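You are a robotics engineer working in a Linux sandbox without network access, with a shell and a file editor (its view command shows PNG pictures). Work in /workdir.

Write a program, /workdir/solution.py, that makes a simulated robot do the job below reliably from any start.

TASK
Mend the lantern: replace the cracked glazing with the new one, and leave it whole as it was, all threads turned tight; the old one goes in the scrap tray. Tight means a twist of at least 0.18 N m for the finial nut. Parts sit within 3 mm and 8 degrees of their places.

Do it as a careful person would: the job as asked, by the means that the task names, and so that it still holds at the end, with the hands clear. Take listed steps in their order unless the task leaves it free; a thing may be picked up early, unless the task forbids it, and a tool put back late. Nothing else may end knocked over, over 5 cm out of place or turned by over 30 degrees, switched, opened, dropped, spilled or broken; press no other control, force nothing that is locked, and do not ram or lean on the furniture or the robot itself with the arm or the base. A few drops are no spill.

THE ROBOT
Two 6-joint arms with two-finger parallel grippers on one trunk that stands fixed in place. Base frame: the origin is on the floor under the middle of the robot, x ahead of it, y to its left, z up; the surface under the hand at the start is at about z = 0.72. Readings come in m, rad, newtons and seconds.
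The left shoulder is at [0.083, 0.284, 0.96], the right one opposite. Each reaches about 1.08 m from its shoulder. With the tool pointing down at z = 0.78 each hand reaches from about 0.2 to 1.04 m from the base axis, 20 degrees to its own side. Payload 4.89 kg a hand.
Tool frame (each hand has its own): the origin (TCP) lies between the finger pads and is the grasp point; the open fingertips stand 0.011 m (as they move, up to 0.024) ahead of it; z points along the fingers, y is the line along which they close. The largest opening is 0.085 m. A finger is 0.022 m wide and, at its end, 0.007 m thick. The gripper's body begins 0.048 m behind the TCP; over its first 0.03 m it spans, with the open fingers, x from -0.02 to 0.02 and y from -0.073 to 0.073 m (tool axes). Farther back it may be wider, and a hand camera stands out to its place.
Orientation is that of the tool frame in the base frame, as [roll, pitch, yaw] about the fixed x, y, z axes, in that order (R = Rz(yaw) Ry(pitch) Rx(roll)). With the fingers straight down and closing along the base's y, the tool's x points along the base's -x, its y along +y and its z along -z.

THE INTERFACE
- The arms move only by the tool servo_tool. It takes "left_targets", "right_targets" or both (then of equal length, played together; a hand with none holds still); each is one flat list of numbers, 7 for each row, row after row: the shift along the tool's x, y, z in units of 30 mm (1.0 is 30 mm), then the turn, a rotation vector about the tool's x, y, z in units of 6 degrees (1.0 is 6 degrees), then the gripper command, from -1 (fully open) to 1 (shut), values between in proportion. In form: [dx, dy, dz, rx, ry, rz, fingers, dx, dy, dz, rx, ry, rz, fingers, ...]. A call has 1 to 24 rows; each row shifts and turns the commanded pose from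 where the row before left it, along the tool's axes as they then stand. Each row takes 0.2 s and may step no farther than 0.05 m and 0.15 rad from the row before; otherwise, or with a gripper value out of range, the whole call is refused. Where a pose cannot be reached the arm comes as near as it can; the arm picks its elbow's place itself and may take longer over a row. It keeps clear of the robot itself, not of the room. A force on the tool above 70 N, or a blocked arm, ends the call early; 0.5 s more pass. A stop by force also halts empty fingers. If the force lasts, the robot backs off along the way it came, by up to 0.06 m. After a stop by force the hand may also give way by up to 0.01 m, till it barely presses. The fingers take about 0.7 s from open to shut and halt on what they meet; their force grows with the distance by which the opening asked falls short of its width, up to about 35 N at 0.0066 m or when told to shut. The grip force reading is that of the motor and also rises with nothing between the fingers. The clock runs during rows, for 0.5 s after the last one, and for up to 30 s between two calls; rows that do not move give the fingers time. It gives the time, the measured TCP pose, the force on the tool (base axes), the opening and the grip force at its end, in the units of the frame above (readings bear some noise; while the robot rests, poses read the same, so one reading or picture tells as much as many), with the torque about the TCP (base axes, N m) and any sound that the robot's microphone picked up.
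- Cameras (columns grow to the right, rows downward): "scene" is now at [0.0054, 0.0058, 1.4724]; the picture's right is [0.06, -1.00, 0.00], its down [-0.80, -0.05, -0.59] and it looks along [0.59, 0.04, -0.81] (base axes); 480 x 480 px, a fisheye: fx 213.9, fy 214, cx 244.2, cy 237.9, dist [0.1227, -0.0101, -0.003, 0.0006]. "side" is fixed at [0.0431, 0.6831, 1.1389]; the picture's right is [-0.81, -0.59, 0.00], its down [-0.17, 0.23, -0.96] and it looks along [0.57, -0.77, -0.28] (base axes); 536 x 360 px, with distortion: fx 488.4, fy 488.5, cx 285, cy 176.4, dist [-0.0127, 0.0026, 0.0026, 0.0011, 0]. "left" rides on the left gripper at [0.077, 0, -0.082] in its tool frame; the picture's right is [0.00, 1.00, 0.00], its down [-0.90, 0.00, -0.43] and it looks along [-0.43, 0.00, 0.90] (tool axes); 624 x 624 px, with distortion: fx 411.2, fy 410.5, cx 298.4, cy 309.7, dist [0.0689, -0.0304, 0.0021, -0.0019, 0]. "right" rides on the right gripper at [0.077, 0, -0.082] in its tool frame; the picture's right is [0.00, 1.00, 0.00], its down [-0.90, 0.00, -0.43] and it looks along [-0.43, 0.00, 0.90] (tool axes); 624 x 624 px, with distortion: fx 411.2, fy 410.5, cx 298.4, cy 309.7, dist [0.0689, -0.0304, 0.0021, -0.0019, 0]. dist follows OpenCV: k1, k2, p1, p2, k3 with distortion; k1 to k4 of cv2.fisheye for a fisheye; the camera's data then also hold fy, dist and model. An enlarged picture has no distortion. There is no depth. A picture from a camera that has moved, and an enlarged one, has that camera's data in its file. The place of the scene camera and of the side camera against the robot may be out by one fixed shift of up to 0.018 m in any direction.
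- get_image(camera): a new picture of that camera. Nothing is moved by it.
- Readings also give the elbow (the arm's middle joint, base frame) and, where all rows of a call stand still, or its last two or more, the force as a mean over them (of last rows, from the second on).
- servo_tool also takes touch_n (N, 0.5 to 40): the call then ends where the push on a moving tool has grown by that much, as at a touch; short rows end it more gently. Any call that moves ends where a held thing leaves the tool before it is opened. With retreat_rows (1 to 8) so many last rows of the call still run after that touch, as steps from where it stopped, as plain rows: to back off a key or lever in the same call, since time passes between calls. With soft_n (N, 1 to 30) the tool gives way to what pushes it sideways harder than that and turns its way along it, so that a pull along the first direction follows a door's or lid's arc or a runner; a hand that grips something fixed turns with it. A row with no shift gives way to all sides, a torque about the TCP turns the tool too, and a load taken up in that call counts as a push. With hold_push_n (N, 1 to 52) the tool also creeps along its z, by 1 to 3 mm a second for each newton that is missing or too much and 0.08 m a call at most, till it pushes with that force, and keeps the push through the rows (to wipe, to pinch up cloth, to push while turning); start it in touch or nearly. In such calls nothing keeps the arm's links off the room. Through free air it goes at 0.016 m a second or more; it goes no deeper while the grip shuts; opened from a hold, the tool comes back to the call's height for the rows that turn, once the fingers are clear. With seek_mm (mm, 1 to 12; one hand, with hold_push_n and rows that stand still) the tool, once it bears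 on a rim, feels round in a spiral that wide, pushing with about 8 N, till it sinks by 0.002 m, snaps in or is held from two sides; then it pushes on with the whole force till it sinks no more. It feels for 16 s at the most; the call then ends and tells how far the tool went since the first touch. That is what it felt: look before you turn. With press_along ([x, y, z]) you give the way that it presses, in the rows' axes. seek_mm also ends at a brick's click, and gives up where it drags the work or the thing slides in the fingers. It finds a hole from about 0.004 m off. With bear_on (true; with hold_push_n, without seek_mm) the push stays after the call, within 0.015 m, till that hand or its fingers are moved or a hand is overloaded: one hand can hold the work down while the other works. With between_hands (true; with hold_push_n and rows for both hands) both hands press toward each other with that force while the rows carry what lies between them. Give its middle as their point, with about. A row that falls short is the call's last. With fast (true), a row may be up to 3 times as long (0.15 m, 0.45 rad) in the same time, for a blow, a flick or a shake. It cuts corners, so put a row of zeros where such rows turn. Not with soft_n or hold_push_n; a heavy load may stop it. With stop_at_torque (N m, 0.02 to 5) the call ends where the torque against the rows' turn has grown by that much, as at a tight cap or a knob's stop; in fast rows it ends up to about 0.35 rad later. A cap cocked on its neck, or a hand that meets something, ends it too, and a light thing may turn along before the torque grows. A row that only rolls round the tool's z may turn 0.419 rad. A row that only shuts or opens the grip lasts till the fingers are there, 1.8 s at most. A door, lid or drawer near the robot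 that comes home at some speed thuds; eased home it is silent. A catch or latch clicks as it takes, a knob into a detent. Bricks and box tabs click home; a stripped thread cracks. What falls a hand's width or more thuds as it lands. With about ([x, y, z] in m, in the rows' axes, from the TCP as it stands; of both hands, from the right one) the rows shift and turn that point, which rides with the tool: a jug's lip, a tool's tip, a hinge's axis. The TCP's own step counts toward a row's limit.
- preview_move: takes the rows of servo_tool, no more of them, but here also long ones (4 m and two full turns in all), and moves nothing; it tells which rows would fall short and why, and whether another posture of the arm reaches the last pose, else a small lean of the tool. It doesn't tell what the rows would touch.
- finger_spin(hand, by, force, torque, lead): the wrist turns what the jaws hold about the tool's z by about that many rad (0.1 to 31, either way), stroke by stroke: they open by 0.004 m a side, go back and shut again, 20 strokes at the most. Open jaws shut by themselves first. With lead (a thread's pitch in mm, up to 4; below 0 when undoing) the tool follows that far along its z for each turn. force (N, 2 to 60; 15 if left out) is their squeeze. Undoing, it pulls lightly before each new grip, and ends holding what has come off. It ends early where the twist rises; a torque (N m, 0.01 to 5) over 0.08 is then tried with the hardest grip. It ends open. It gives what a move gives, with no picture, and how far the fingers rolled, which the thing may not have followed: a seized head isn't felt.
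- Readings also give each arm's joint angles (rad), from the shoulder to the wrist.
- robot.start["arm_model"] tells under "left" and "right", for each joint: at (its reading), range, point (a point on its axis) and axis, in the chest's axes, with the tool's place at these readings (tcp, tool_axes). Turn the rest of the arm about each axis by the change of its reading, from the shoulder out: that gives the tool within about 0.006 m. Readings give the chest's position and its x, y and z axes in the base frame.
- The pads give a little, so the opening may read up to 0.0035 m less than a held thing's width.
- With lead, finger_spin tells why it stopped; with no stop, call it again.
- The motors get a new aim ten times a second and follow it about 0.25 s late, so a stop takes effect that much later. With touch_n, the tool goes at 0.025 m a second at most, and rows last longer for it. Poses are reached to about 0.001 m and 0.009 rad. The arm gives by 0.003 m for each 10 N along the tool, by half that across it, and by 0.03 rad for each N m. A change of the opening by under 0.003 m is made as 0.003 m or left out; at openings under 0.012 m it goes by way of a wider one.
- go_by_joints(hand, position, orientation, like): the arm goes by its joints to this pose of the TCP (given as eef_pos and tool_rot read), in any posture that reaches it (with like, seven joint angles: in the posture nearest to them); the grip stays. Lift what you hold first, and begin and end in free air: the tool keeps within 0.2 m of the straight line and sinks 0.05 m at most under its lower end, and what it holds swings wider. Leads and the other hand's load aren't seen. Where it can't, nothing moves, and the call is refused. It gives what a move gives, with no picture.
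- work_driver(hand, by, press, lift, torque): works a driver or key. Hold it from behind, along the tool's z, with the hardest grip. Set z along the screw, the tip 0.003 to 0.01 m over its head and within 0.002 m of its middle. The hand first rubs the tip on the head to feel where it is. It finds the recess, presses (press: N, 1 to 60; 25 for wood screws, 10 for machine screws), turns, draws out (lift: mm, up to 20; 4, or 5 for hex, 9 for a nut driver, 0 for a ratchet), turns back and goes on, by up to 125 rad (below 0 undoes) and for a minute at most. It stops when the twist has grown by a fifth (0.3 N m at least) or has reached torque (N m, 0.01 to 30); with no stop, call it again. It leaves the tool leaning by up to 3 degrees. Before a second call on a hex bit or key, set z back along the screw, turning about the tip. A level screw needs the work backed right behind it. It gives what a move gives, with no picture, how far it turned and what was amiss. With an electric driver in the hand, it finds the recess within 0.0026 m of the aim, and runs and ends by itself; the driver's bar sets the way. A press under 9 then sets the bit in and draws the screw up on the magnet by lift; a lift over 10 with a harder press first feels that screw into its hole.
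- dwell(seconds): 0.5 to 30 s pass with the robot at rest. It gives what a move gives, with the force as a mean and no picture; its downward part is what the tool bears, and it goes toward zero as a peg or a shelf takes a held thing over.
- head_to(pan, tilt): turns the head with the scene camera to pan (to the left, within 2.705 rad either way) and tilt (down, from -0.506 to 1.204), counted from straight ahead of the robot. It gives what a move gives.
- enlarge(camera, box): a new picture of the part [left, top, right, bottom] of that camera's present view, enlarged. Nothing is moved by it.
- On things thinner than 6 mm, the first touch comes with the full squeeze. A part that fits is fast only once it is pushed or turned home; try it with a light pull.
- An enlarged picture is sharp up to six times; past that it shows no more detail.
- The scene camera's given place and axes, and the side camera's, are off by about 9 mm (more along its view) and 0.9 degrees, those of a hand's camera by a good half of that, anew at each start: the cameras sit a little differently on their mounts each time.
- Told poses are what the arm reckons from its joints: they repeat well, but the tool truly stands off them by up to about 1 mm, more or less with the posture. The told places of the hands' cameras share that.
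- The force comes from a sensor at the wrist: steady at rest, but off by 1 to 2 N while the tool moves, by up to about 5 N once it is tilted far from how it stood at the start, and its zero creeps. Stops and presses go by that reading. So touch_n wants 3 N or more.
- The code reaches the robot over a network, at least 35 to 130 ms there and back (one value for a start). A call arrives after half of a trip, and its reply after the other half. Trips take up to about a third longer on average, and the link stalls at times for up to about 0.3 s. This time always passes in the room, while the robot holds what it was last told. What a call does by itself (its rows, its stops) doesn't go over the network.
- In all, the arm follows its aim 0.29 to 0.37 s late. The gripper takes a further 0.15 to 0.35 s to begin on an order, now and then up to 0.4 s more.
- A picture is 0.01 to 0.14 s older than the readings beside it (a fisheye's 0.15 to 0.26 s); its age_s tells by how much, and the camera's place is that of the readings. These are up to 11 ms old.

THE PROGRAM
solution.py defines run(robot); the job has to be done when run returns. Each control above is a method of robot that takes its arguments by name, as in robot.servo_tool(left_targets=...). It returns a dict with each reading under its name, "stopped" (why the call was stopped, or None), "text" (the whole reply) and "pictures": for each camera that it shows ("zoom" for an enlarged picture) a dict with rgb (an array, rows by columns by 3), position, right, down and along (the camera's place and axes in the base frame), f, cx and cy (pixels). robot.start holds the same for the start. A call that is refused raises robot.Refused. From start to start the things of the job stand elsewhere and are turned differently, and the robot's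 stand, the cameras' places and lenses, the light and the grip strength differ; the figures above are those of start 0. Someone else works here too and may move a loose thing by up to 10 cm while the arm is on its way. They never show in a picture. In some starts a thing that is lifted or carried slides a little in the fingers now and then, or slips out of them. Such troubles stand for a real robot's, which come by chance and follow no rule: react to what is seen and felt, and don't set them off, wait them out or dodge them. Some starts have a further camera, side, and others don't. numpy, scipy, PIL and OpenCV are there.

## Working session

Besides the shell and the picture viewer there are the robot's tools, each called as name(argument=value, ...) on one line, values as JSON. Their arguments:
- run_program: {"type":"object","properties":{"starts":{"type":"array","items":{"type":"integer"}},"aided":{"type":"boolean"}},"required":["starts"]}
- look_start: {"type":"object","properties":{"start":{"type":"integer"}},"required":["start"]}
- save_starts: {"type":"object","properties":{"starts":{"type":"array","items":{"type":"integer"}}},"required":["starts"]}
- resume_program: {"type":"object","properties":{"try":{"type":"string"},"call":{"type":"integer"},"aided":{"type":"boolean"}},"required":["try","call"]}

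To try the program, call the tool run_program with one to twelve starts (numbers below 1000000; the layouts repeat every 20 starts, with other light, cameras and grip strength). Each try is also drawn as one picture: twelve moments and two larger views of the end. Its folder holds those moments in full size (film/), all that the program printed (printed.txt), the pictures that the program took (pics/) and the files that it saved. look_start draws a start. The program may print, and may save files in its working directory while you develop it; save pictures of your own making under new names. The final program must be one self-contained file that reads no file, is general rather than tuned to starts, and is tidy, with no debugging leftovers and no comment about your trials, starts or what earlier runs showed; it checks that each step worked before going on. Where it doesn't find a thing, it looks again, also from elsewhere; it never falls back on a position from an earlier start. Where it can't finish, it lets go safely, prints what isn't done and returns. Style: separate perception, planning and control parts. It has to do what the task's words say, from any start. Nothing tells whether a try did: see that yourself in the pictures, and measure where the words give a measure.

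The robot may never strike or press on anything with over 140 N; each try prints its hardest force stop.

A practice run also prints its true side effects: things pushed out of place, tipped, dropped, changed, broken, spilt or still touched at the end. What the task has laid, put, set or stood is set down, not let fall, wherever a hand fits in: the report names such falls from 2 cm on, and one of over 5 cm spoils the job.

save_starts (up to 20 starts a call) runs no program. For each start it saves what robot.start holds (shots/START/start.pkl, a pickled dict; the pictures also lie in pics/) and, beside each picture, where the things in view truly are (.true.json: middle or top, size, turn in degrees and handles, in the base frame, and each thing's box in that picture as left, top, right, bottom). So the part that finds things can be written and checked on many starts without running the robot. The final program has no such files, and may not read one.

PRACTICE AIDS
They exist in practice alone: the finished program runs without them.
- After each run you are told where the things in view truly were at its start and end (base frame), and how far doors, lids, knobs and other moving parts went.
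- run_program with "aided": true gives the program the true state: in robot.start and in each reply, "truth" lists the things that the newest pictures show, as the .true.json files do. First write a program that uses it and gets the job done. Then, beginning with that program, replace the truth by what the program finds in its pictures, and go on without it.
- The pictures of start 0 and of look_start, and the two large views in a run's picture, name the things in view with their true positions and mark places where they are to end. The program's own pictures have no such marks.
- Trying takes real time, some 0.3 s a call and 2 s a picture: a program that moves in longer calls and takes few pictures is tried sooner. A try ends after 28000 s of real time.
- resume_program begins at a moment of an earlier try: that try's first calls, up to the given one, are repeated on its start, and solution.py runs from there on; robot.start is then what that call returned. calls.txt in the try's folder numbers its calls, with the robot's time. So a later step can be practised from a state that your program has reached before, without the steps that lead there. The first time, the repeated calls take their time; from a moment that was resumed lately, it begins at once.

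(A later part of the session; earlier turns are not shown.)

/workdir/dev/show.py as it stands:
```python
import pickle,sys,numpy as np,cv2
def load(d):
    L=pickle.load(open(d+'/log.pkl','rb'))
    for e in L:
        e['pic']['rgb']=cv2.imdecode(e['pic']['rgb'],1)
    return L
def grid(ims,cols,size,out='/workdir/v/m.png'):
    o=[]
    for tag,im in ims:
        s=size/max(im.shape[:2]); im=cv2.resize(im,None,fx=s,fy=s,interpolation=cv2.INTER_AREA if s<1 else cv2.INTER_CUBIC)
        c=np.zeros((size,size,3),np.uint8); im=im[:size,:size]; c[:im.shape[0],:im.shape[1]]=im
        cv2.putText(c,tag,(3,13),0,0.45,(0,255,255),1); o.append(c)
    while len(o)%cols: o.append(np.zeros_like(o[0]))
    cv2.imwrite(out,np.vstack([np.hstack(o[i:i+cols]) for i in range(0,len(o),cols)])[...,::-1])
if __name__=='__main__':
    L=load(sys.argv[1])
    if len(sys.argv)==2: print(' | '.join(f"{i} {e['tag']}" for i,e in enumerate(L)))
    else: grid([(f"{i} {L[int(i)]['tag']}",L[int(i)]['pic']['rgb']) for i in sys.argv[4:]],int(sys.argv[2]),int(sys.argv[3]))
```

run_program(starts=[200,201,202,203,204,205], aided=true)

```text
start 200: the program ran to its end; ended at 1018 s after 781 calls; force stops 0; side effects: lantern finial was dropped, not set down; picture: runs/019_start200/film.png
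truly, at the start (base frame, m): new glazing middle [0.504, 0.278, 0.757], turned 34.0 degrees; lantern roof middle [0.49, 0.05, 0.846], turned -90.0 degrees; finial nut middle [0.49, 0.05, 0.874], turned -90.0 degrees; cracked glazing middle [0.49, 0.05, 0.811], turned -90.0 degrees; lantern scrap top [0.49, -0.115, 0.733], turned -90.0 degrees; scrap tray middle [0.49, -0.115, 0.74], turned -90.0 degrees; lantern foot middle [0.49, 0.05, 0.799], turned -90.0 degrees; stern lantern board middle [0.54, 0.05, 0.724], turned -90.0 degrees; stern lantern leaflet middle [0.818, 0.104, 0.853], turned -86.0 degrees
truly, at the end (base frame, m): new glazing middle [0.504, 0.278, 0.757], turned 34.0 degrees; lantern roof middle [0.49, 0.05, 0.846], turned -90.0 degrees; finial nut middle [0.602, -0.148, 0.744], turned -105.0 degrees; cracked glazing middle [0.49, 0.05, 0.811], turned -90.0 degrees; lantern scrap top [0.487, -0.124, 0.733], turned -94.0 degrees; scrap tray middle [0.487, -0.124, 0.74], turned -94.0 degrees; stern lantern board middle [0.54, 0.05, 0.724], turned -90.0 degrees; lantern foot middle [0.49, 0.05, 0.799], turned -90.0 degrees; stern lantern leaflet middle [0.818, 0.104, 0.853], turned -86.0 degrees
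EXP  finial nut at [  53.2 -109.1   19.4] lean 0 err [-1.4  1.2  4.4] tilt 0
EXP  recovered in 31 s
EXP  finial nut at [ 44.9 -97.3  10. ] lean 121 err [0.  1.1 0. ] tilt 122
EXP  drag finial nut [533.8 -47.1 740.5] lean 121.3 yaw 99.9
EXP  drag finial nut [532.  -29.5 740.6] lean 121.3 yaw -113.9
EXP  drag finial nut [534.  -34.9 740.6] lean 121.3 yaw -125.8
EXP  drag finial nut [531.7 -37.4 740.6] lean 121.3 yaw -104.7
EXP  drag finial nut [534.4 -38.3 740. ] lean 120.4 yaw -104.2
EXP  drag finial nut [538.3 -37.7 740.3] lean 121.2 yaw -113.0
Trouble: the fingers did not get round the finial nut.
EXP  drag finial nut [536.5 -38.1 740.5] lean 121.2 yaw -113.3
Trouble: the finial nut slipped out of the fingers.
EXP  recovered in 508 s
EXP  finial nut at [109.5  26.5  10.8] lean 121 err [-0.3  0.   0.8] tilt 122
Trouble: the finial nut slipped out of the fingers.
EXP  recovered in 244 s
EXP  finial nut at [  76.  -143.    18.9] lean 0 err [-0.7  1.2  3.9] tilt 0
EXP  recovered in 32 s

start 201: the program ran to its end; ended at 693 s after 491 calls; force stops 0; side effects: none; picture: runs/019_start201/film.png
truly, at the start (base frame, m): new glazing middle [0.601, 0.081, 0.757], turned -21.0 degrees; lantern roof middle [0.59, -0.05, 0.846], turned -90.0 degrees; finial nut middle [0.59, -0.05, 0.874], turned -90.0 degrees; cracked glazing middle [0.59, -0.05, 0.811], turned -90.0 degrees; lantern scrap top [0.59, -0.215, 0.733], turned -90.0 degrees; scrap tray middle [0.59, -0.215, 0.74], turned -90.0 degrees; lantern foot middle [0.59, -0.05, 0.799], turned -90.0 degrees; stern lantern board middle [0.64, -0.05, 0.724], turned -90.0 degrees
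truly, at the end (base frame, m): new glazing middle [0.61, 0.116, 0.757], turned -88.0 degrees; lantern roof middle [0.7, 0.054, 0.742], turned -90.0 degrees; finial nut middle [0.442, -0.308, 0.735], turned -15.0 degrees; cracked glazing middle [0.702, -0.147, 0.757], turned -30.0 degrees; lantern scrap top [0.588, -0.221, 0.733], turned -91.0 degrees; stern lantern board middle [0.64, -0.05, 0.724], turned -90.0 degrees; scrap tray middle [0.588, -0.221, 0.74], turned -91.0 degrees; lantern foot middle [0.59, -0.051, 0.799], turned -90.0 degrees; stern lantern leaflet middle [0.925, -0.003, 0.853], turned -91.0 degrees
EXP  cracked glazing at [ 53.7 -84.4  25.8] lean 90 err [ 0.3 -0.7  0.8] tilt 90
EXP  recovered in 126 s
EXP  cracked glazing at [-121.9  218.7   16.3] lean 90 err [-0.3 -0.7  0.3] tilt 90
EXP  recovered in 136 s
EXP  cracked glazing at [  3.9 -13.6  87.1] lean 11 err [ 0.4 -1.   0.1] tilt 169
EXP  recovered in 73 s
EXP  cracked glazing at [-11.4  -5.4  87.2] lean 12 err [ 0.2 -0.7  0.2] tilt 168
EXP  recovered in 73 s

start 202: the program ran to its end; ended at 835 s after 558 calls; force stops 0; side effects: lantern finial was dropped, not set down; picture: runs/019_start202/film.png
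truly, at the start (base frame, m): new glazing middle [0.662, 0.174, 0.757], turned 166.0 degrees; lantern roof middle [0.64, -0.05, 0.846], turned -90.0 degrees; finial nut middle [0.64, -0.05, 0.874], turned -90.0 degrees; cracked glazing middle [0.64, -0.05, 0.811], turned -90.0 degrees; lantern scrap top [0.64, -0.215, 0.733], turned -90.0 degrees; lantern foot middle [0.64, -0.05, 0.799], turned -90.0 degrees; scrap tray middle [0.64, -0.215, 0.74], turned -90.0 degrees; stern lantern board middle [0.69, -0.05, 0.724], turned -90.0 degrees
truly, at the end (base frame, m): new glazing middle [0.662, 0.174, 0.757], turned 166.0 degrees; lantern roof middle [0.64, -0.05, 0.846], turned -90.0 degrees; finial nut middle [0.751, -0.248, 0.744], turned 75.0 degrees; cracked glazing middle [0.64, -0.05, 0.811], turned -90.0 degrees; lantern scrap top [0.637, -0.215, 0.733], turned -91.0 degrees; scrap tray middle [0.637, -0.215, 0.74], turned -91.0 degrees; stern lantern board middle [0.69, -0.05, 0.724], turned -90.0 degrees; lantern foot middle [0.64, -0.05, 0.799], turned -90.0 degrees; stern lantern leaflet middle [0.935, -0.004, 0.853], turned -90.0 degrees
EXP  finial nut at [  76.8 -185.7    7. ] lean 121 err [-0.7  0.6 -3. ] tilt 122
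EXP  recovered in 191 s
EXP  finial nut at [  87.3 -132.5    9.3] lean 122 err [-1.1 -0.1 -0.7] tilt 122
EXP  recovered in 156 s
EXP  finial nut at [  90. -195.    9.] lean 121 err [-0.4 -0.5 -1. ] tilt 122
EXP  recovered in 155 s
EXP  finial nut at [  30.2 -308.8    3. ] lean 121 err [-0.4 -1.3  2. ] tilt 122
EXP  recovered in 122 s

start 203: the program ran to its end; ended at 399 s after 294 calls; force stops 0; side effects: none; picture: runs/019_start203/film.png
truly, at the start (base frame, m): new glazing middle [0.555, 0.016, 0.757], turned 178.0 degrees; lantern roof middle [0.54, -0.1, 0.846], turned -90.0 degrees; finial nut middle [0.54, -0.1, 0.874], turned -90.0 degrees; cracked glazing middle [0.54, -0.1, 0.811], turned -90.0 degrees; lantern scrap top [0.54, -0.265, 0.733], turned -90.0 degrees; lantern foot middle [0.54, -0.1, 0.799], turned -90.0 degrees; stern lantern board middle [0.59, -0.1, 0.724], turned -90.0 degrees; scrap tray middle [0.54, -0.265, 0.74], turned -90.0 degrees
truly, at the end (base frame, m): new glazing middle [0.555, 0.016, 0.757], turned 178.0 degrees; lantern roof middle [0.54, -0.1, 0.846], turned -90.0 degrees; finial nut middle [0.392, -0.258, 0.733], turned -90.0 degrees; cracked glazing middle [0.54, -0.1, 0.811], turned -90.0 degrees; lantern scrap top [0.54, -0.266, 0.733], turned -91.0 degrees; scrap tray middle [0.54, -0.266, 0.74], turned -91.0 degrees; lantern foot middle [0.54, -0.1, 0.799], turned -90.0 degrees; stern lantern board middle [0.59, -0.1, 0.724], turned -90.0 degrees
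] lean 121.2 yaw 16.9
Trouble: the right arm fell short of its goal.
Trouble: the right arm fell short of its goal.
Trouble: the right arm fell short of its goal.
Trouble: the right arm fell short of its goal.
Trouble: the right arm fell short of its goal.
Trouble: the right arm fell short of its goal.
Trouble: the right arm fell short of its goal.
Trouble: the right arm fell short of its goal.
Trouble: the right arm fell short of its goal.
Trouble: the right arm fell short of its goal.
Trouble: the right arm fell short of its goal.
Trouble: the right arm fell short of its goal.
Trouble: the right arm fell short of its goal.
Trouble: the right arm fell short of its goal.
Trouble: the right arm fell short of its goal.
Trouble: the right arm fell short of its goal.
Trouble: the right arm fell short of its goal.
Trouble: the right arm fell short of its goal.
Trouble: the right arm fell short of its goal.
Trouble: the right arm fell short of its goal.
Trouble: the right arm fell short of its goal.
Trouble: the right arm fell short of its goal.
Trouble: the right arm fell short of its goal.
Trouble: the right arm fell short of its goal.
Trouble: the right arm fell short of its goal.
Trouble: the right arm fell short of its goal.
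Trouble: the right arm fell short of its goal.
Trouble: the right arm fell short of its goal.
Trouble: the right arm fell short of its goal.
Trouble: the right arm fell short of its goal.
EXP  FAILED Trouble(Trouble('the right arm fell short of its goal'))

start 204: the program ran to its end; ended at 979 s after 625 calls; force stops 0; side effects: lantern roof was dropped, not set down; picture: runs/019_start204/film.png
truly, at the start (base frame, m): new glazing middle [0.627, 0.238, 0.757], turned -107.0 degrees; lantern roof middle [0.64, 0.05, 0.846], turned -90.0 degrees; finial nut middle [0.64, 0.05, 0.874], turned -90.0 degrees; cracked glazing middle [0.64, 0.05, 0.811], turned -90.0 degrees; lantern scrap top [0.64, -0.115, 0.733], turned -90.0 degrees; scrap tray middle [0.64, -0.115, 0.74], turned -90.0 degrees; lantern foot middle [0.64, 0.05, 0.799], turned -90.0 degrees; stern lantern board middle [0.69, 0.05, 0.724], turned -90.0 degrees
truly, at the end (base frame, m): new glazing middle [0.64, 0.171, 0.757], turned -116.0 degrees; lantern roof middle [0.632, -0.126, 0.742], turned -90.0 degrees; finial nut middle [0.492, -0.208, 0.735], turned -15.0 degrees; cracked glazing middle [0.64, 0.051, 0.811], turned -90.0 degrees; lantern scrap top [0.626, -0.252, 0.729], turned 169.0 degrees; scrap tray middle [0.626, -0.253, 0.736], turned 169.0 degrees; lantern foot middle [0.64, 0.051, 0.799], turned -90.0 degrees; stern lantern board middle [0.69, 0.05, 0.724], turned -90.0 degrees; stern lantern leaflet middle [0.975, 0.036, 0.853], turned -91.0 degrees
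EXP  roof at [ 95.6 -80.4  13.9] lean 180 err [0.5 0.1 0.9] tilt 180
EXP  recovered in 219 s
EXP  roof at [157.8 -27.   12.8] lean 180 err [ 0.7  1.5 -0.2] tilt 180
EXP  recovered in 245 s
EXP  roof at [ 97.  138.9  12.4] lean 0 err [-0.8  1.5 -0.6] tilt 0
EXP  recovered in 40 s
EXP  roof at [ 83.4 -48.   12.7] lean 173 err [ 0.4  1.8 -1.3] tilt 173
EXP  recovered in 219 s

start 205: the program ran to its end; ended at 1523 s after 1039 calls; force stops 0; side effects: lantern finial was dropped, not set down; picture: runs/019_start205/film.png
truly, at the start (base frame, m): new glazing middle [0.689, 0.259, 0.757], turned 131.0 degrees; lantern roof middle [0.69, 0.05, 0.846], turned -90.0 degrees; finial nut middle [0.69, 0.05, 0.874], turned -90.0 degrees; cracked glazing middle [0.69, 0.05, 0.811], turned -90.0 degrees; lantern scrap top [0.69, -0.115, 0.733], turned -90.0 degrees; scrap tray middle [0.69, -0.115, 0.74], turned -90.0 degrees; lantern foot middle [0.69, 0.05, 0.799], turned -90.0 degrees
truly, at the end (base frame, m): new glazing middle [0.689, 0.259, 0.757], turned 131.0 degrees; lantern roof middle [0.691, 0.05, 0.846], turned -90.0 degrees; finial nut middle [0.689, -0.093, 0.744], turned 115.0 degrees; cracked glazing middle [0.691, 0.05, 0.811], turned -90.0 degrees; lantern scrap top [0.612, -0.07, 0.784], turned 0.0 degrees; scrap tray middle [0.611, -0.076, 0.784], turned 0.0 degrees; lantern foot middle [0.691, 0.05, 0.799], turned -90.0 degrees; stern lantern board middle [0.74, 0.05, 0.724], turned -90.0 degrees; stern lantern leaflet middle [1.011, 0.011, 0.853], turned -93.0 degrees
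EXP  finial nut at [  56.4 -407.8    2.8] lean 121 err [-0.1 -1.5  1.8] tilt 122
Trouble: the hand has no room to put down the finial nut.
Trouble: the hand has no room to put down the finial nut.
Trouble: the hand has no room to put down the finial nut.
EXP  recovered in 247 s
EXP  finial nut at [ 105.3 -157.5   11.4] lean 122 err [ 0.3 -1.3  1.4] tilt 122
Trouble: the finial nut slipped out of the fingers.
EXP  drag finial nut [ 876.9 -208.   730.6] lean 121.1 yaw -54.2
Trouble: the right arm fell short of its goal.
EXP  recovered in 434 s
EXP  finial nut at [ 123.7 -100.2   19.1] lean 0 err [-1.6 -1.2  4.1] tilt 0
EXP  recovered in 28 s
EXP  finial nut at [  53.1 -162.    11.5] lean 121 err [ 0.6 -1.5  2.5] tilt 121
Trouble: something is in the way of the finial nut.
Trouble: something is in the way of the finial nut.
Trouble: something is in the way of the finial nut.
Trouble: the finial nut is not to be found.
Trouble: the fingers missed the finial nut.
Trouble: the fingers missed the finial nut.
Trouble: something is in the way of the finial nut.
Trouble: something is in the way of the finial nut.
Trouble: something is in the way of the finial nut.
Trouble: the scrap tray is not to be found.
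Trouble: the scrap tray is not to be found.
EXP  FAILED Trouble(Trouble('the scrap tray is not to be found'))
```

```bash
cd /workdir; f() { cut -c1-175 runs/$1/out.txt | grep -v "still_there<take_stock\|still_there<hover_over\|^   preview" | awk -v a="$2" '/^EXP drop/{n++} n==a' | head -${3:-40}; }; f 019_start200 2 46; echo; f 019_start203 1 16
```

```text
EXP drop finial nut at [  76.8 -133.6  115.8] tilt 31
p35 tipped finial nut views 3 q0.68 [534.  -46.9 739. ] lean 121.4 yaw 108.3 err [0.  1.1 0. ] tilt 122 cpu 25
p35 c192 scan finial nut q0.68 [534.  -46.9 739. ] lean 121.4 yaw 108.3 err [0.  1.1 0. ] tilt 122 cpu 25.6
EXP  finial nut at [ 44.9 -97.3  10. ] lean 121 err [0.  1.1 0. ] tilt 122
EXP  drag finial nut [533.8 -47.1 740.5] lean 121.3 yaw 99.9
   c202 t273.6 probe<drag<close_in [0.5348, -0.0499, 0.7797] F[-0.1, -0.1, 0.2] T0.02 w0.0 stopped in row 17 (right hand): the force on the tool changed by as much as was aske
   c203 t276.9 wipe<drag<close_in [0.5557, -0.038, 0.7799] F[-2.1, -0.9, 6.8] T0.0 w0.0  
wipe [21.7 12.5  0. ] slant 0.23168500749759235 end [555.7 -38.  779.9]
p45 tipped finial nut views 3 q0.79 [532.  -30.4 741. ] lean 121.3 yaw -116.0 err [ 0.  -0.4  2. ] tilt 122 cpu 29
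p45 c241 scan finial nut q0.79 [532.  -30.4 741. ] lean 121.3 yaw -116.0 err [ 0.  -0.4  2. ] tilt 122 cpu 29.8
EXP  drag finial nut [532.  -29.5 740.6] lean 121.3 yaw -113.9
   c251 t354.7 probe<drag<close_in [0.5393, -0.0289, 0.7813] F[0.9, -0.2, 0.0] T0.0 w0.0 stopped in row 17 (right hand): the force on the tool changed by as much as was asked;
wipe [ 21.7 -12.5   0. ] slant 19.76724613528173 end [559.6 -40.4 776. ]
p55 tipped finial nut views 3 q0.75 [534.2 -34.3 737.9] lean 121.5 yaw -127.8 err [ 0.2  0.7 -1.1] tilt 122 cpu 30
p55 c288 scan finial nut q0.75 [534.2 -34.3 737.9] lean 121.5 yaw -127.8 err [ 0.2  0.7 -1.1] tilt 122 cpu 30.6
EXP  drag finial nut [534.  -34.9 740.6] lean 121.3 yaw -125.8
   c298 t433.3 probe<drag<close_in [0.5319, -0.0336, 0.7799] F[-0.1, 0.2, 0.1] T0.01 w0.0 stopped in row 17 (right hand): the force on the tool changed by as much as was asked
   c299 t436.6 wipe<drag<close_in [0.5573, -0.033, 0.7808] F[-0.5, 0.4, 5.8] T0.02 w0.0  
wipe [25.  0.  0.] slant 0.35276268489948365 end [557.3 -33.  780.8]
EXP  drag finial nut [531.7 -37.4 740.6] lean 121.3 yaw -104.7
   c329 t467.8 probe<drag<close_in [0.5309, -0.0354, 0.7805] F[0.0, -0.1, 0.7] T0.04 w0.0 stopped in row 17 (right hand): the force on the tool changed by as much as was asked
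   c330 t471.0 wipe<drag<close_in [0.556, -0.0347, 0.7799] F[-1.9, 0.6, 5.9] T0.01 w0.0  
wipe [25.  0.  0.] slant 0.1946078613635299 end [556.  -34.7 779.9]
EXP  drag finial nut [534.4 -38.3 740. ] lean 120.4 yaw -104.2
   c361 t502.4 probe<drag<close_in [0.5349, -0.0371, 0.78] F[-0.1, 0.1, 0.0] T0.01 w0.0 stopped in row 17 (right hand): the force on the tool changed by as much as was asked; 
   c362 t505.7 wipe<drag<close_in [0.5595, -0.0375, 0.7795] F[-2.2, -0.8, 6.4] T0.0 w0.0  
wipe [25.  0.  0.] slant 0.20584388794607278 end [559.5 -37.5 779.5]
EXP  drag finial nut [538.3 -37.7 740.3] lean 121.2 yaw -113.0
   c392 t535.8 probe<drag<close_in [0.5385, -0.0375, 0.7799] F[-0.1, 0.5, 0.5] T0.01 w0.0 stopped in row 17 (right hand): the force on the tool changed by as much as was asked
   c393 t539.1 wipe<drag<close_in [0.5635, -0.0368, 0.7803] F[-0.5, 0.8, 5.4] T0.03 w0.0  
wipe [25.  0.  0.] slant 0.37773122648652213 end [563.5 -36.8 780.3]
Trouble: the fingers did not get round the finial nut.
EXP  drag finial nut [536.5 -38.1 740.5] lean 121.2 yaw -113.3
   c456 t591.9 probe<drag<close_in [0.5373, -0.0374, 0.7797] F[-0.2, 0.0, 0.0] T0.02 w0.0 stopped in row 17 (right hand): the force on the tool changed by as much as was asked
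wipe [25.  0.  0.] slant 0.23559048179192718 end [561.1 -37.2 779.2]
p93 tipped finial nut views 3 q0.62 [544.  -37.6 742.6] lean 89.4 yaw -8.5 err [0.  0.4 0.6] tilt 90 cpu 28
p93 c494 scan finial nut q0.62 [544.  -37.6 742.6] lean 89.4 yaw -8.5 err [0.  0.4 0.6] tilt 90 cpu 28.6
grip finial nut right usual False slant 37 head 5 w 25 across 0 depth 5 rest 90 room -0.8
p95 c504 see finial nut [approach<close_in] q0.68 [544.  -37.6 742.9] lean 89.7 yaw -24.6 err [0.  0.4 0.9] tilt 90
p96 c506 see finial nut [approach<close_in] q0.59 [543.8 -38.1 743. ] lean 90.7 yaw -153.8 err [-0.2 -0.1  1. ] tilt 90
   c509 t672.1 move<rise<pick [0.5759, -0.034, 0.8951] F[0.5, 1.7, -0.6] T0.17 w0.0 stopped in row 7 (right hand): the held thing left the tool; the commanded pose is now the 
Trouble: the finial nut slipped out of the fingers.
p104 c541 scan finial nut q0.86 [500.6 -38.  750.6] lean 0.2 yaw -3.1 err [-1.4  1.   6.6] tilt 0 cpu 0.6
grip finial nut right usual True slant 0 head 57 w 25 across 0 depth 5 rest 0 room 3.7
p106 c551 see finial nut [approach<close_in] q0.86 [501.2 -39.  745.4] lean 0.3 yaw -2.3 err [-0.8 -0.   1.4] tilt 0
p107 c553 see finial nut [approach<close_in] q0.86 [501.2 -39.  745.1] lean 0.4 yaw -2.9 err [-0.8  0.   1.1] tilt 0

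EXP drop finial nut at [  76.7 -133.4  117.3] tilt 50
p26 tipped finial nut views 3 q0.80 [ 612.5 -200.4  740. ] lean 121.6 yaw 7.8 err [ 0.5 -0.4  1. ] tilt 122 cpu 25
p26 c154 scan finial nut q0.80 [ 612.5 -200.4  740. ] lean 121.6 yaw 7.8 err [ 0.5 -0.4  1. ] tilt 122 cpu 26.0
EXP  finial nut at [  72.5 -101.5   11. ] lean 122 err [ 0.5 -0.4  1. ] tilt 122
EXP  drag finial nut [ 612.3 -199.4  739.4] lean 121.2 yaw 16.9
   c164 t242.3 probe<drag<close_in [0.6091, -0.2032, 0.7791] F[-0.7, 0.9, 1.3] T0.01 w0.0 stopped in row 17 (right hand): the force on the tool changed by as much as was asked
wipe [25.  0.  0.] slant 0.35276268490052687 end [ 633.1 -203.1  779.9]
p36 tipped finial nut views 3 q0.81 [ 608.1 -198.2  738.5] lean 121.4 yaw -13.4 err [0.1 0.8 0.5] tilt 121 cpu 29
p36 c202 scan finial nut q0.81 [ 608.1 -198.2  738.5] lean 121.4 yaw -13.4 err [0.1 0.8 0.5] tilt 121 cpu 29.2
grip finial nut right usual False slant 8 head 85 w 25 across 4 depth 9 rest 90 room 0.8
p38 c212 see finial nut [approach<close_in] q0.88 [ 607.5 -198.1  738.7] lean 121.1 yaw -12.5 err [-0.5  0.9  0.7] tilt 121
p39 c214 see finial nut [approach<close_in] q0.88 [ 606.8 -198.2  738.3] lean 120.9 yaw -10.8 err [-0.2  0.8  0.3] tilt 121
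p40 c218 hold finial nut [pick<take] q0.76 [-3.4  0.5 19.2] lean 112.7 at [ 606.7 -195.4  901.3] err [-0.3  0.6  0.3] tilt 121
carry finial nut to [ 392.1 -257.4  732.2] lean 90.0 yaw -90.1 slant 23 axis [ 0.4 -0.  -0.9] of 940
p41 c231 hold finial nut [set_down<park] q0.78 [-2.5  0.8 18.9] lean 112.6 at [ 391.4 -256.8  792.2] err [-0.6  1.2  0.2] tilt 90
p42 c233 hold finial nut [lower<set_down] q0.79 [-2.1  0.9 18.9] lean 112.6 at [ 391.7 -256.8  732.5] err [-0.3  1.2 -0.5] tilt 90
```

```bash
cd /workdir; f() { cut -c1-175 runs/$1/out.txt | grep -v "still_there<hover_over\|^   preview" | awk -v a="$2" '/^EXP drop/{n++} n==a' | head -${3:-40}; }; f 019_start205 1 30; echo; f 019_start205 4 22
```

```text
EXP drop finial nut at [  87.4 -151.9  117.5] tilt 32
p19 c131 see lantern [still_there<take_stock] q0.80 [691.6  50.4 798.8] lean 0.1 yaw 0.1 err [ 0.6  0.4 -0.2] tilt 0
p20 c135 see scrap tray [still_there<take_stock] q0.80 [ 693.3 -114.8  740. ] lean 0.0 yaw 0.0 err [ 3.3  0.2 -0. ] tilt 0
p25 tipped finial nut views 3 q0.74 [ 747.9 -357.5  731.8] lean 121.3 yaw 75.2 err [-0.1 -1.5  1.8] tilt 122 cpu 25
p25 c153 scan finial nut q0.74 [ 747.9 -357.5  731.8] lean 121.3 yaw 75.2 err [-0.1 -1.5  1.8] tilt 122 cpu 26.2
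EXP  finial nut at [  56.4 -407.8    2.8] lean 121 err [-0.1 -1.5  1.8] tilt 122
grip finial nut right usual False slant 17 head -45 w 25 across 0 depth 9 rest 90 room 88.7
p27 c163 see finial nut [approach<close_in] q0.57 [ 748.6 -356.2  729.4] lean 121.9 yaw 74.5 err [ 0.6 -0.2 -0.6] tilt 122
p28 c165 see finial nut [approach<close_in] q0.73 [ 748.1 -355.7  729.9] lean 121.2 yaw 74.5 err [ 0.1  0.3 -0.1] tilt 122
p29 c169 hold finial nut [pick<take] q0.65 [ 7.3  0.8 16.7] lean 103.5 at [ 744.  -352.2  902.3] err [1.  0.8 0.3] tilt 120
Trouble: the hand has no room to put down the finial nut.
Trouble: the hand has no room to put down the finial nut.
Trouble: the hand has no room to put down the finial nut.
   c171 t268.4 probe<leave_below<free_hand [0.7469, -0.3547, 0.7477] F[-0.4, -0.9, 2.1] T0.05 w0.0248 stopped in row 22 (right hand): the force on the tool changed by as much 
p30 c174 see finial nut [still_there<let_go] q0.63 [ 746.2 -352.7  729.2] lean 120.6 yaw 75.1 err [1.2 0.3 0.2] tilt 121
p31 c179 see lantern [still_there<take_stock] q0.79 [691.7  50.2 798.9] lean 0.1 yaw 0.1 err [ 0.7  0.2 -0.1] tilt 0
p32 c183 see scrap tray [still_there<take_stock] q0.79 [ 693.2 -114.9  740. ] lean 0.0 yaw 0.0 err [ 3.2  0.1 -0. ] tilt 0
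p33 c188 see finial nut [still_there<take_stock] q0.71 [ 745.5 -353.   730.2] lean 120.3 yaw 75.7 err [ 0.5 -0.   1.2] tilt 121
p34 c192 see lantern [still_there<take_stock] q0.80 [692.   50.1 798.9] lean 0.1 yaw 0.1 err [ 1.   0.1 -0.1] tilt 0
p35 c196 see scrap tray [still_there<take_stock] q0.80 [ 693.2 -114.8  740. ] lean 0.0 yaw 0.0 err [ 3.2  0.2 -0. ] tilt 0
p36 c201 see finial nut [still_there<take_stock] q0.72 [ 745.8 -353.2  730.6] lean 120.3 yaw 75.8 err [ 0.8 -0.2  1.6] tilt 121
grip finial nut right usual False slant 30 head -45 w 25 across -4 depth 5 rest 30 room 67.0
p38 c211 see finial nut [approach<close_in] q0.80 [ 746.1 -352.7  729.5] lean 120.7 yaw 74.5 err [1.1 0.3 0.5] tilt 121
p39 c213 see finial nut [approach<close_in] q0.82 [ 746.2 -352.7  729.5] lean 120.5 yaw 74.7 err [1.2 0.3 0.5] tilt 121
p40 c217 hold finial nut [pick<take] q0.73 [ 4.4  0.5 19.1] lean 89.8 at [ 739.1 -344.5  903.8] err [ 1.1  0.5 -0.2] tilt 121
carry finial nut to [ 542.2 -208.9  732.6] lean 90.0 yaw 60.1 slant 1 axis [ 0.  0. -1.] of 867
p41 c222 hold finial nut [set_down<park] q0.76 [ 3.3 -0.2 19.3] lean 89.8 at [ 543.5 -209.4  792. ] err [ 0.5 -0.4 -0. ] tilt 90
p42 c224 hold finial nut [lower<set_down] q0.77 [ 3.9  0.  18.7] lean 89.2 at [ 541.3 -208.6  733. ] err [0.3 0.4 0. ] tilt 90
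lower finial nut [set_down] off [-0.9  0.3  0.5]
p43 c227 see finial nut [still_there<let_go] q0.73 [ 541.4 -208.6  732.7] lean 89.6 yaw 60.2 err [ 0.4  0.4 -0.3] tilt 90

EXP drop finial nut at [ 50.2 -87.3 115.7] tilt 32
p138 c622 see lantern [still_there<take_stock] q0.79 [691.5  50.5 798.9] lean 0.1 yaw 0.1 err [ 0.5  0.5 -0.1] tilt 0
p139 c626 see scrap tray [still_there<take_stock] q0.79 [ 681.7 -113.8  740. ] lean 0.0 yaw 4.5 err [ 3.7  0.2 -0. ] tilt 0
p144 tipped finial nut views 3 q0.74 [ 744.6 -111.5  740.5] lean 120.6 yaw 53.9 err [ 0.6 -1.5  2.5] tilt 121 cpu 30
p144 c644 scan finial nut q0.74 [ 744.6 -111.5  740.5] lean 120.6 yaw 53.9 err [ 0.6 -1.5  2.5] tilt 121 cpu 30.4
EXP  finial nut at [  53.1 -162.    11.5] lean 121 err [ 0.6 -1.5  2.5] tilt 121
grip finial nut right usual False slant 15 head -65 w 25 across 0 depth 9 rest 90 room 2.2
p146 c654 see finial nut [approach<close_in] q0.67 [ 745.  -110.3  738.6] lean 121.0 yaw 45.6 err [ 1.  -0.3  0.6] tilt 121
p147 c656 see finial nut [approach<close_in] q0.76 [ 746.4 -110.1  738.4] lean 120.7 yaw 56.0 err [ 1.4 -0.1  0.4] tilt 121
   c657 t990.5 shut<pick<take [0.7454, -0.1118, 0.7588] F[-0.3, -0.4, 6.2] T0.02 w0.0281  
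p148 c661 hold finial nut [pick<take] q0.69 [ 6.1  2.  19.4] lean 104.6 at [ 745.3 -106.1  901.1] err [ 0.3 -0.1  0.1] tilt 121
carry finial nut to [ 802.1 -148.6  741.6] lean 90.0 yaw 60.1 slant 15 axis [-0.3  0.  -1. ] of 858
p149 c667 hold finial nut [set_down<park] q0.69 [ 5.2  1.8 19.4] lean 104.6 at [ 803.2 -149.2  801.6] err [ 1.2 -0.2 -0.4] tilt 90
p150 c669 hold finial nut [lower<set_down] q0.67 [ 5.9  1.3 19. ] lean 104.7 at [ 802.7 -148.6  760.7] err [0.7 0.4 0.7] tilt 90
lower finial nut [set_down] off [ 0.6 -0.  19.1]
Trouble: something is in the way of the finial nut.
carry finial nut to [802.1 -88.6 741.6] lean 90.0 yaw 60.1 slant 15 axis [-0.3 -0.  -1. ] of 805
p151 c675 hold finial nut [set_down<park] q0.69 [ 5.9  1.5 19.3] lean 104.7 at [801.6 -88.6 800.9] err [ 0.6  0.4 -0.1] tilt 90
p152 c677 hold finial nut [lower<set_down] q0.69 [ 5.3  2.  19.5] lean 104.8 at [801.8 -88.3 760.3] err [0.8 0.7 0.3] tilt 90
lower finial nut [set_down] off [-0.2  0.3 18.7]
Trouble: something is in the way of the finial nut.
carry finial nut to [ 542.2 -208.9  732.6] lean 90.0 yaw 60.1 slant 15 axis [-0.3  0.  -1. ] of 752
```

```bash
cd /workdir; grep -n -m1 -B4 -A8 "fell short" runs/019_start203/out.txt | cut -c1-260; python3 - <<'EOF'
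import sys; sys.path.insert(0,'dev')
from show import *
A=load('runs/019_start200'); B=load('runs/019_start205')
grid([(f'200:{i}',A[i]['pic']['rgb']) for i in (31,36,56,96)]+[(f'205:{i}',B[i]['pic']['rgb']) for i in (139,146,147,148)],4,330)
EOF
```

```text
44-carry finial nut to [ 392.1 -257.4  732.2] lean 90.0 yaw -90.1 slant 23 axis [ 0.4 -0.  -0.9] of 940
45-p41 c231 hold finial nut [set_down<park] q0.78 [-2.5  0.8 18.9] lean 112.6 at [ 391.4 -256.8  792.2] err [-0.6  1.2  0.2] tilt 90
46-p42 c233 hold finial nut [lower<set_down] q0.79 [-2.1  0.9 18.9] lean 112.6 at [ 391.7 -256.8  732.5] err [-0.3  1.2 -0.5] tilt 90
47-lower finial nut [set_down] off [-0.5  0.6  0.3]
48:Trouble: the right arm fell short of its goal.
49-Trouble: the right arm fell short of its goal.
50-Trouble: the right arm fell short of its goal.
51-Trouble: the right arm fell short of its goal.
52-Trouble: the right arm fell short of its goal.
53-Trouble: the right arm fell short of its goal.
54-Trouble: the right arm fell short of its goal.
55-Trouble: the right arm fell short of its goal.
56-Trouble: the right arm fell short of its goal.
```

View /workdir/v/m.png

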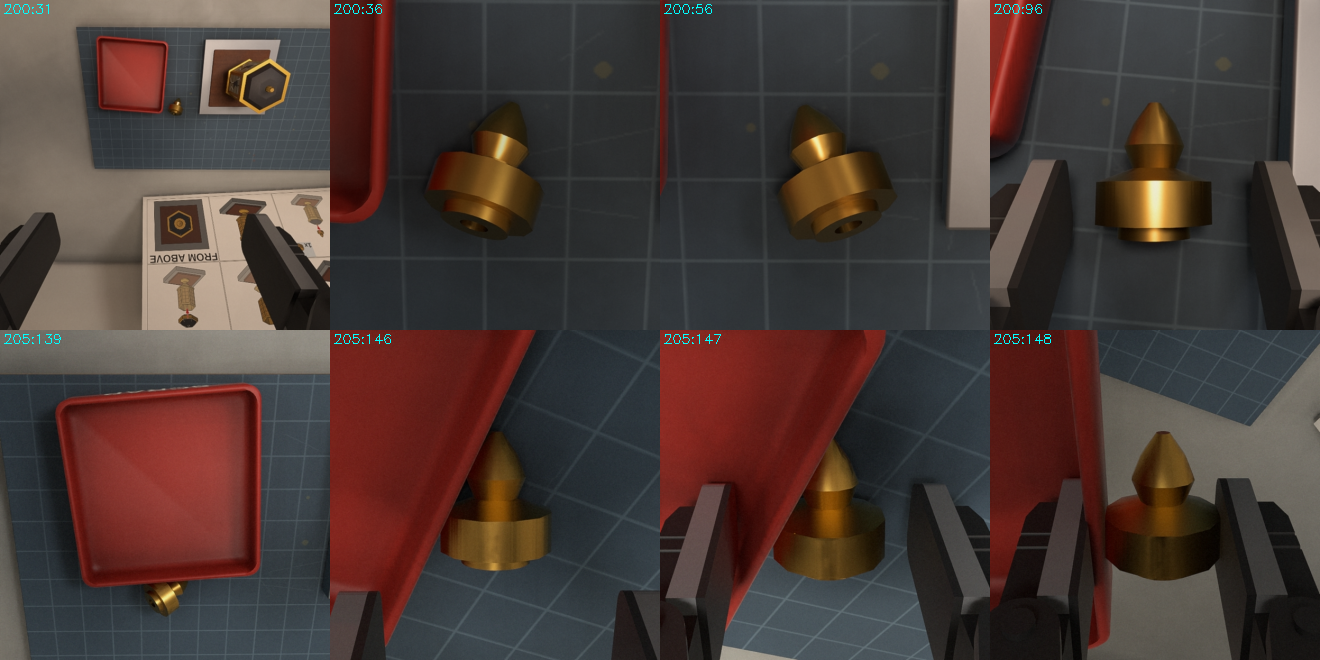

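View /workdir/runs/019_start203/film.png

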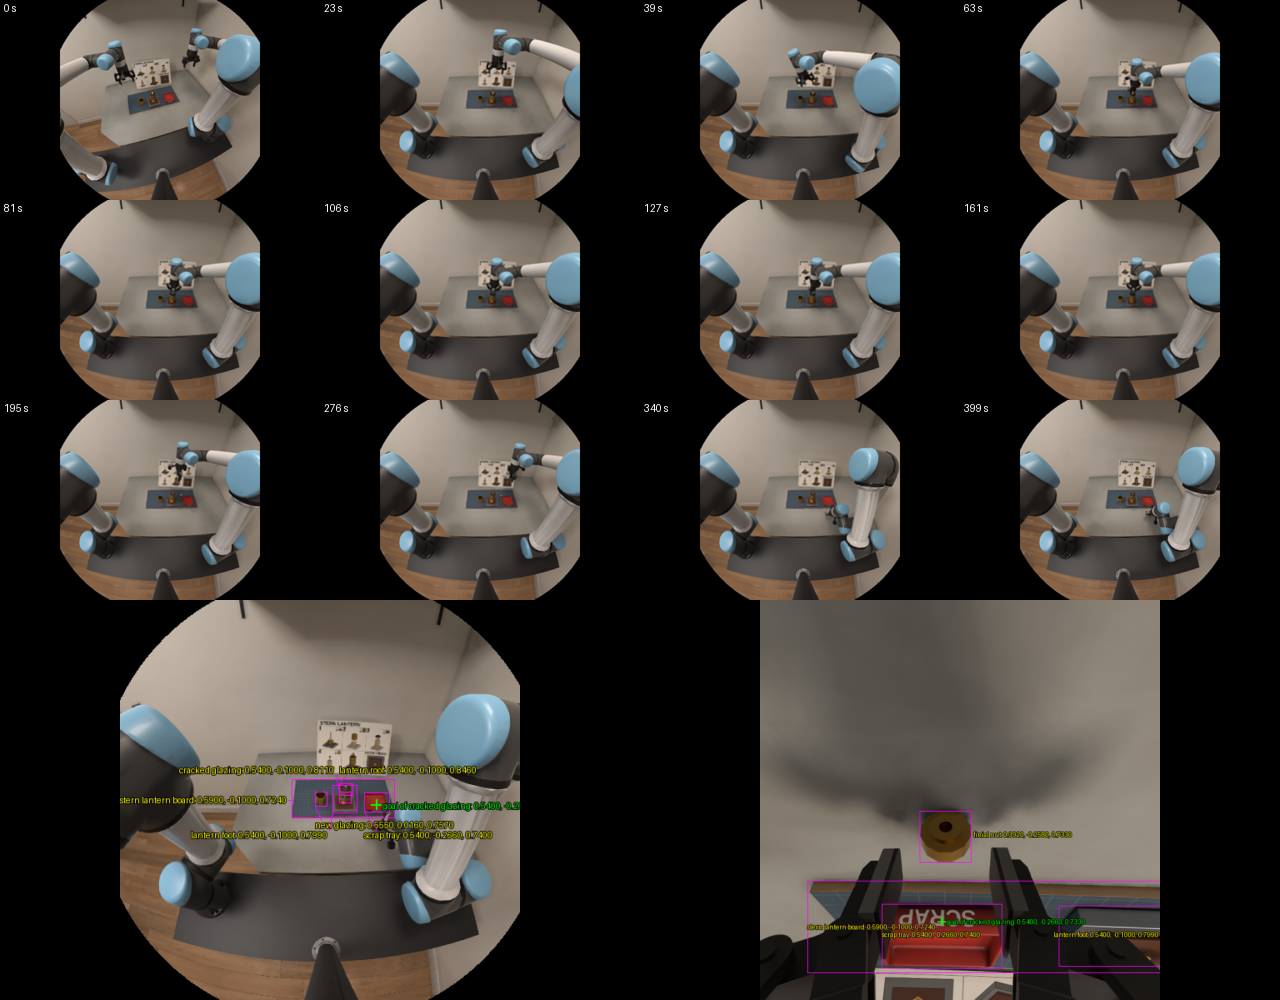

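```bash
cd /workdir; grep -n "EXP\|tray\|^grip\|^carry" runs/019_start204/out.txt | cut -c1-150 | sed -n 4,50p; grep -n -B6 "slipped" runs/019_start205/out.txt | cut -c1-170 | head -8;  grep -n -B6 "slipped" runs/019_start200/out.txt | cut -c1-170 | tail -7; sed -n 232,240p runs/019_start203/calls.txt
cat > solution.py <<'EOF'
import numpy as np
def run(robot):
    s=robot.start; print(s['text'][:900])
    for name,row in (('up',[0,0,-.5,0,0,0,0]),('fwd',[-.5,0,0,0,0,0,0])):
        print(name,robot.preview_move(right_targets=row*3)['text'][:500])
        r=robot.servo_tool(right_targets=row*3); print(r['text'][:700])
EOF
```

```text
23:grip roof right usual True slant 0 head 0 w 56 across 0 depth 7 rest 0 room 10.0
28:EXP drop roof at [  1.4  -1.5 130.1] tilt 52
30:p27 c168 see scrap tray [still_there<take_stock] q0.86 None 
33:p30 c181 scan scrap tray q0.80 [ 628.1 -252.2  740. ] lean 0.0 yaw -11.4 err [2.1 0.8 4. ] tilt 5 cpu 0.1
36:EXP  roof at [ 95.6 -80.4  13.9] lean 180 err [0.5 0.1 0.9] tilt 180
38:grip roof right usual False slant 38 head -65 w 65 across -4 depth 9 rest 90 room 16.1
42:carry roof to [ 633.2 -126.7  757. ] lean 90.0 yaw 120.0 slant 51 axis [ 0.7 -0.4 -0.6] of 596
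48:grip roof right usual False slant 37 head -30 w 65 across 0 depth 12 rest 20 room 10.2
52:carry roof to [633.2 -86.7 750.8] lean 30.0 yaw 150.0 slant 22 axis [ 0.4 -0.  -0.9] of 1082
60:grip roof right usual True slant 0 head 31 w 56 across 0 depth 7 rest 0 room 19.1
64:EXP  recovered in 219 s
66:EXP drop roof at [ 53.4 -55.7 130.3] tilt 27
70:p62 c306 see scrap tray [still_there<take_stock] q0.79 [ 628.8 -251.5  740. ] lean 0.0 yaw -11.6 err [2.8 1.5 4. ] tilt 5
74:EXP  roof at [157.8 -27.   12.8] lean 180 err [ 0.7  1.5 -0.2] tilt 180
78:grip roof left usual False slant 30 head -50 w 65 across 4 depth 12 rest 90 room 20.5
82:carry roof to [753.2 253.3 757. ] lean 90.0 yaw -150.0 slant 60 axis [-0.4 -0.7 -0.5] of 450
88:grip roof left usual False slant 15 head 60 w 65 across 0 depth 12 rest 20 room 24.3
92:carry roof to [713.2 253.3 748.4] lean 20.0 yaw 180.0 slant 55 axis [-0.7 -0.4 -0.6] of 503
100:grip roof left usual True slant 0 head -0 w 56 across 0 depth 7 rest 0 room 36.1
104:EXP  recovered in 245 s
105:EXP drop roof at [  8.   -8.4 131.7] tilt 40
109:p100 c459 see scrap tray [still_there<take_stock] q0.86 [ 627.7 -251.5  740. ] lean 0.0 yaw -11.4 err [1.7 1.5 4. ] tilt 5
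112:EXP  roof at [ 97.  138.9  12.4] lean 0 err [-0.8  1.5 -0.6] tilt 0
114:grip roof left usual True slant 0 head 13 w 56 across 0 depth 7 rest 0 room 40.5
118:EXP  recovered in 40 s
119:EXP drop roof at [ 46.9 -48.9 131.6] tilt 42
122:p112 c503 see scrap tray [still_there<take_stock] q0.81 [ 627.7 -251.   740. ] lean 0.0 yaw -11.6 err [1.7 2.  4. ] tilt 5
126:EXP  roof at [ 83.4 -48.   12.7] lean 173 err [ 0.4  1.8 -1.3] tilt 173
128:grip roof right usual False slant 41 head -55 w 65 across 0 depth 7 rest 90 room 9.6
132:carry roof to [633.2 -86.7 757. ] lean 90.0 yaw -90.0 slant 50 axis [ 0.8 -0.  -0.6] of 635
138:grip roof right usual False slant 45 head -0 w 65 across 0 depth 12 rest 20 room 12.3
142:carry roof to [ 753.2 -126.7  748.4] lean 20.0 yaw -90.0 slant 25 axis [ 0.4 -0.  -0.9] of 1038
150:grip roof right usual True slant 0 head 30 w 56 across 0 depth 7 rest 0 room 70.2
154:EXP  recovered in 219 s
155:carry roof to [ 633.2 -126.7  742. ] lean 0.0 yaw -0.0 slant 0 axis [ 0.  0. -1.] of 1253
77-grip finial nut right usual False slant 31 head 101 w 25 across -4 depth 5 rest 30 room 2.7
78-p69 c329 see finial nut [approach<close_in] q0.80 [ 797.6 -106.6  738.6] lean 121.8 yaw -16.6 err [ 0.6 -0.6 -0.4] tilt 122
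79-p70 c331 see finial nut [approach<close_in] q0.85 [ 797.6 -106.3  738.6] lean 121.7 yaw -16.2 err [ 0.6 -0.3 -0.4] tilt 122
80-p71 c335 hold finial nut [pick<take] q0.70 [ 3.5 -0.9 19.9] lean 88.5 at [ 800.1 -116.6  903.8] err [ 1.1  0.4 -0.2] tilt 121
81-carry finial nut to [ 802.1 -148.6  745.9] lean 30.0 yaw -119.9 slant 58 axis [-0.4  0.7 -0.5] of 310
82-p72 c341 hold finial nut [set_down<park] q0.74 [ 3.2  0.8 19.9] lean 88.5 at [ 803.8 -148.   805.2] err [ 0.8 -0.   0.2] tilt 30
83:Trouble: the finial nut slipped out of the fingers.
138-grip finial nut right usual False slant 31 head -174 w 25 across -4 depth 5 rest 30 room 25.0
139-p118 c602 see finial nut [approach<close_in] q0.79 [599.1  77.3 739.9] lean 121.5 yaw 176.9 err [0.1 0.3 0.9] tilt 122
140-p119 c604 see finial nut [approach<close_in] q0.80 [598.8  77.2 739.4] lean 121.8 yaw 175.8 err [-0.2  0.2  0.4] tilt 122
141-p120 c608 hold finial nut [pick<take] q0.70 [ 4.   0.1 20.1] lean 89.8 at [609.   77.1 904.2] err [0.  0.1 1.2] tilt 122
142-carry finial nut to [ 601.5 -147.1  742.2] lean 90.0 yaw -180.0 slant 12 axis [ 0.   0.2 -1. ] of 1066
143-   c611 t804.0 move<travel<travel [0.6091, -0.0779, 0.9232] F[0.4, 0.2, -0.9] T0.03 w0.0 stopped in row 20 (right hand): the held thing left the tool; the commanded p
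144:Trouble: the finial nut slipped out of the fingers.
232 340.5 s servo_tool
233 340.5 s enlarge
234 342.1 s servo_tool
235 343.2 s servo_tool
236 344.2 s servo_tool
237 345.1 s servo_tool
238 346.1 s servo_tool
239 347.1 s servo_tool
240 348.0 s servo_tool
```

resume_program(try="019_start203", call=236)

```text
start 203: the program ran to its end; ended at 347 s after 4 calls; force stops 0; side effects: none; picture: runs/020_start203/film.png
truly, at the start (base frame, m): new glazing middle [0.555, 0.016, 0.757], turned 178.0 degrees; lantern roof middle [0.54, -0.1, 0.846], turned -90.0 degrees; finial nut middle [0.54, -0.1, 0.874], turned -90.0 degrees; cracked glazing middle [0.54, -0.1, 0.811], turned -90.0 degrees; lantern scrap top [0.54, -0.265, 0.733], turned -90.0 degrees; lantern foot middle [0.54, -0.1, 0.799], turned -90.0 degrees; stern lantern board middle [0.59, -0.1, 0.724], turned -90.0 degrees; scrap tray middle [0.54, -0.265, 0.74], turned -90.0 degrees
truly, at the end (base frame, m): new glazing middle [0.555, 0.016, 0.757], turned 178.0 degrees; lantern roof middle [0.54, -0.1, 0.846], turned -90.0 degrees; finial nut middle [0.392, -0.258, 0.733], turned -90.0 degrees; cracked glazing middle [0.54, -0.1, 0.811], turned -90.0 degrees; lantern scrap top [0.54, -0.266, 0.733], turned -91.0 degrees; scrap tray middle [0.54, -0.266, 0.74], turned -91.0 degrees; lantern foot middle [0.54, -0.1, 0.799], turned -90.0 degrees; stern lantern board middle [0.59, -0.1, 0.724], turned -90.0 degrees; stern lantern leaflet middle [0.862, -0.176, 0.853], turned -95.0 degrees
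2.644]
left_wrist_force: [0.6, 0.1, 0.3]
left_torque: [-0.01, 0.09, -0.01]
left_width: 0.0851
left_finger_force: 0.1
left_joint angles: [-1.133, -0.34, 0.0, 1.96, 1.62, 1.571, -0.635]
left_elbow: [0.0058, 0.2879, 1.3611]
right_eef_pos: [0.3746, -0.2565, 0.768]
right_tool_rot: [-3.115, 0.396, -3.127]
right_wrist_force: [-0.5, 3.0, -1.6]
right_torque: [-0.41, -0.13, -0.19]
right_width: 0.0411
right_finger_force: 0.1
right_joint angles: [0.148, 0.442, 0.0, 2.779, 3.608, 1.648, 0.124]
right_elbow: [0.239, -0.3859, 1.3441]
right hand out of reach, approached as far as the arm can: row 1 (row 1: the arm would meet the robot's body; short by 0.012 m and 0.0 rad)
right joints allow a turn about the tool's z of: [2.793, -3.142]
chest position: [-0.0, 0.0001, 0.96]
chest axes: [[1.0, 0.0, 0.0], [0.0, 1.0, 0.0], [0.0, 0.0,
up right hand would fall short: row 1, 2, 3 (row 1: the arm would meet the robot's body; short by 0.015 m and 0.0 rad; no clear posture reaches the last pose from here; it does with the tool turned by [-0.244, 0.0, -0.105] rad about the base axes)
t: 345.1
left_eef_pos: [0.3297, 0.6798, 1.1003]
left_tool_rot: [3.141, 0.0, -2.644]
left_wrist_force: [0.5, -0.2, 0.2]
left_torque: [0.02, 0.08, 0.0]
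left_width: 0.0851
left_finger_force: 0.0
left_joint angles: [-1.133, -0.34, 0.0, 1.96, 1.62, 1.571, -0.635]
left_elbow: [0.0058, 0.2879, 1.3611]
right_eef_pos: [0.3746, -0.2565, 0.768]
right_tool_rot: [-3.115, 0.396, -3.127]
right_wrist_force: [-0.8, 3.1, -1.9]
right_torque: [-0.42, -0.19, -0.2]
right_width: 0.0411
right_finger_force: 0.0
right_joint angles: [0.148, 0.442, 0.0, 2.779, 3.608, 1.648, 0.124]
right_elbow: [0.239, -0.3859, 1.3441]
right hand out of reach, approached as far as the arm can: row 1 (row 1: the arm would meet the robot'
fwd every row is in reach
t: 346.5
left_eef_pos: [0.3296, 0.6799, 1.1003]
left_tool_rot: [3.141, 0.0, -2.644]
left_wrist_force: [0.4, -0.2, 0.3]
left_torque: [0.03, 0.07, 0.0]
left_width: 0.0851
left_finger_force: 0.1
left_joint angles: [-1.133, -0.34, 0.0, 1.96, 1.62, 1.571, -0.635]
left_elbow: [0.0058, 0.2879, 1.3611]
right_eef_pos: [0.4159, -0.2563, 0.7853]
right_tool_rot: [-3.115, 0.395, -3.127]
right_wrist_force: [-1.6, 3.2, -1.3]
right_torque: [-0.46, -0.27, -0.2]
right_width: 0.0411
right_finger_force: 0.0
right_joint angles: [0.127, 0.346, 0.0, 2.679, 3.414, 1.641, 0.105]
right_elbow: [0.202, -0.3951, 1.36]
right joints allow a turn about the tool's z of: [2.793, -3.142]
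chest position: [-0.0001, 0.0001, 0.96
```

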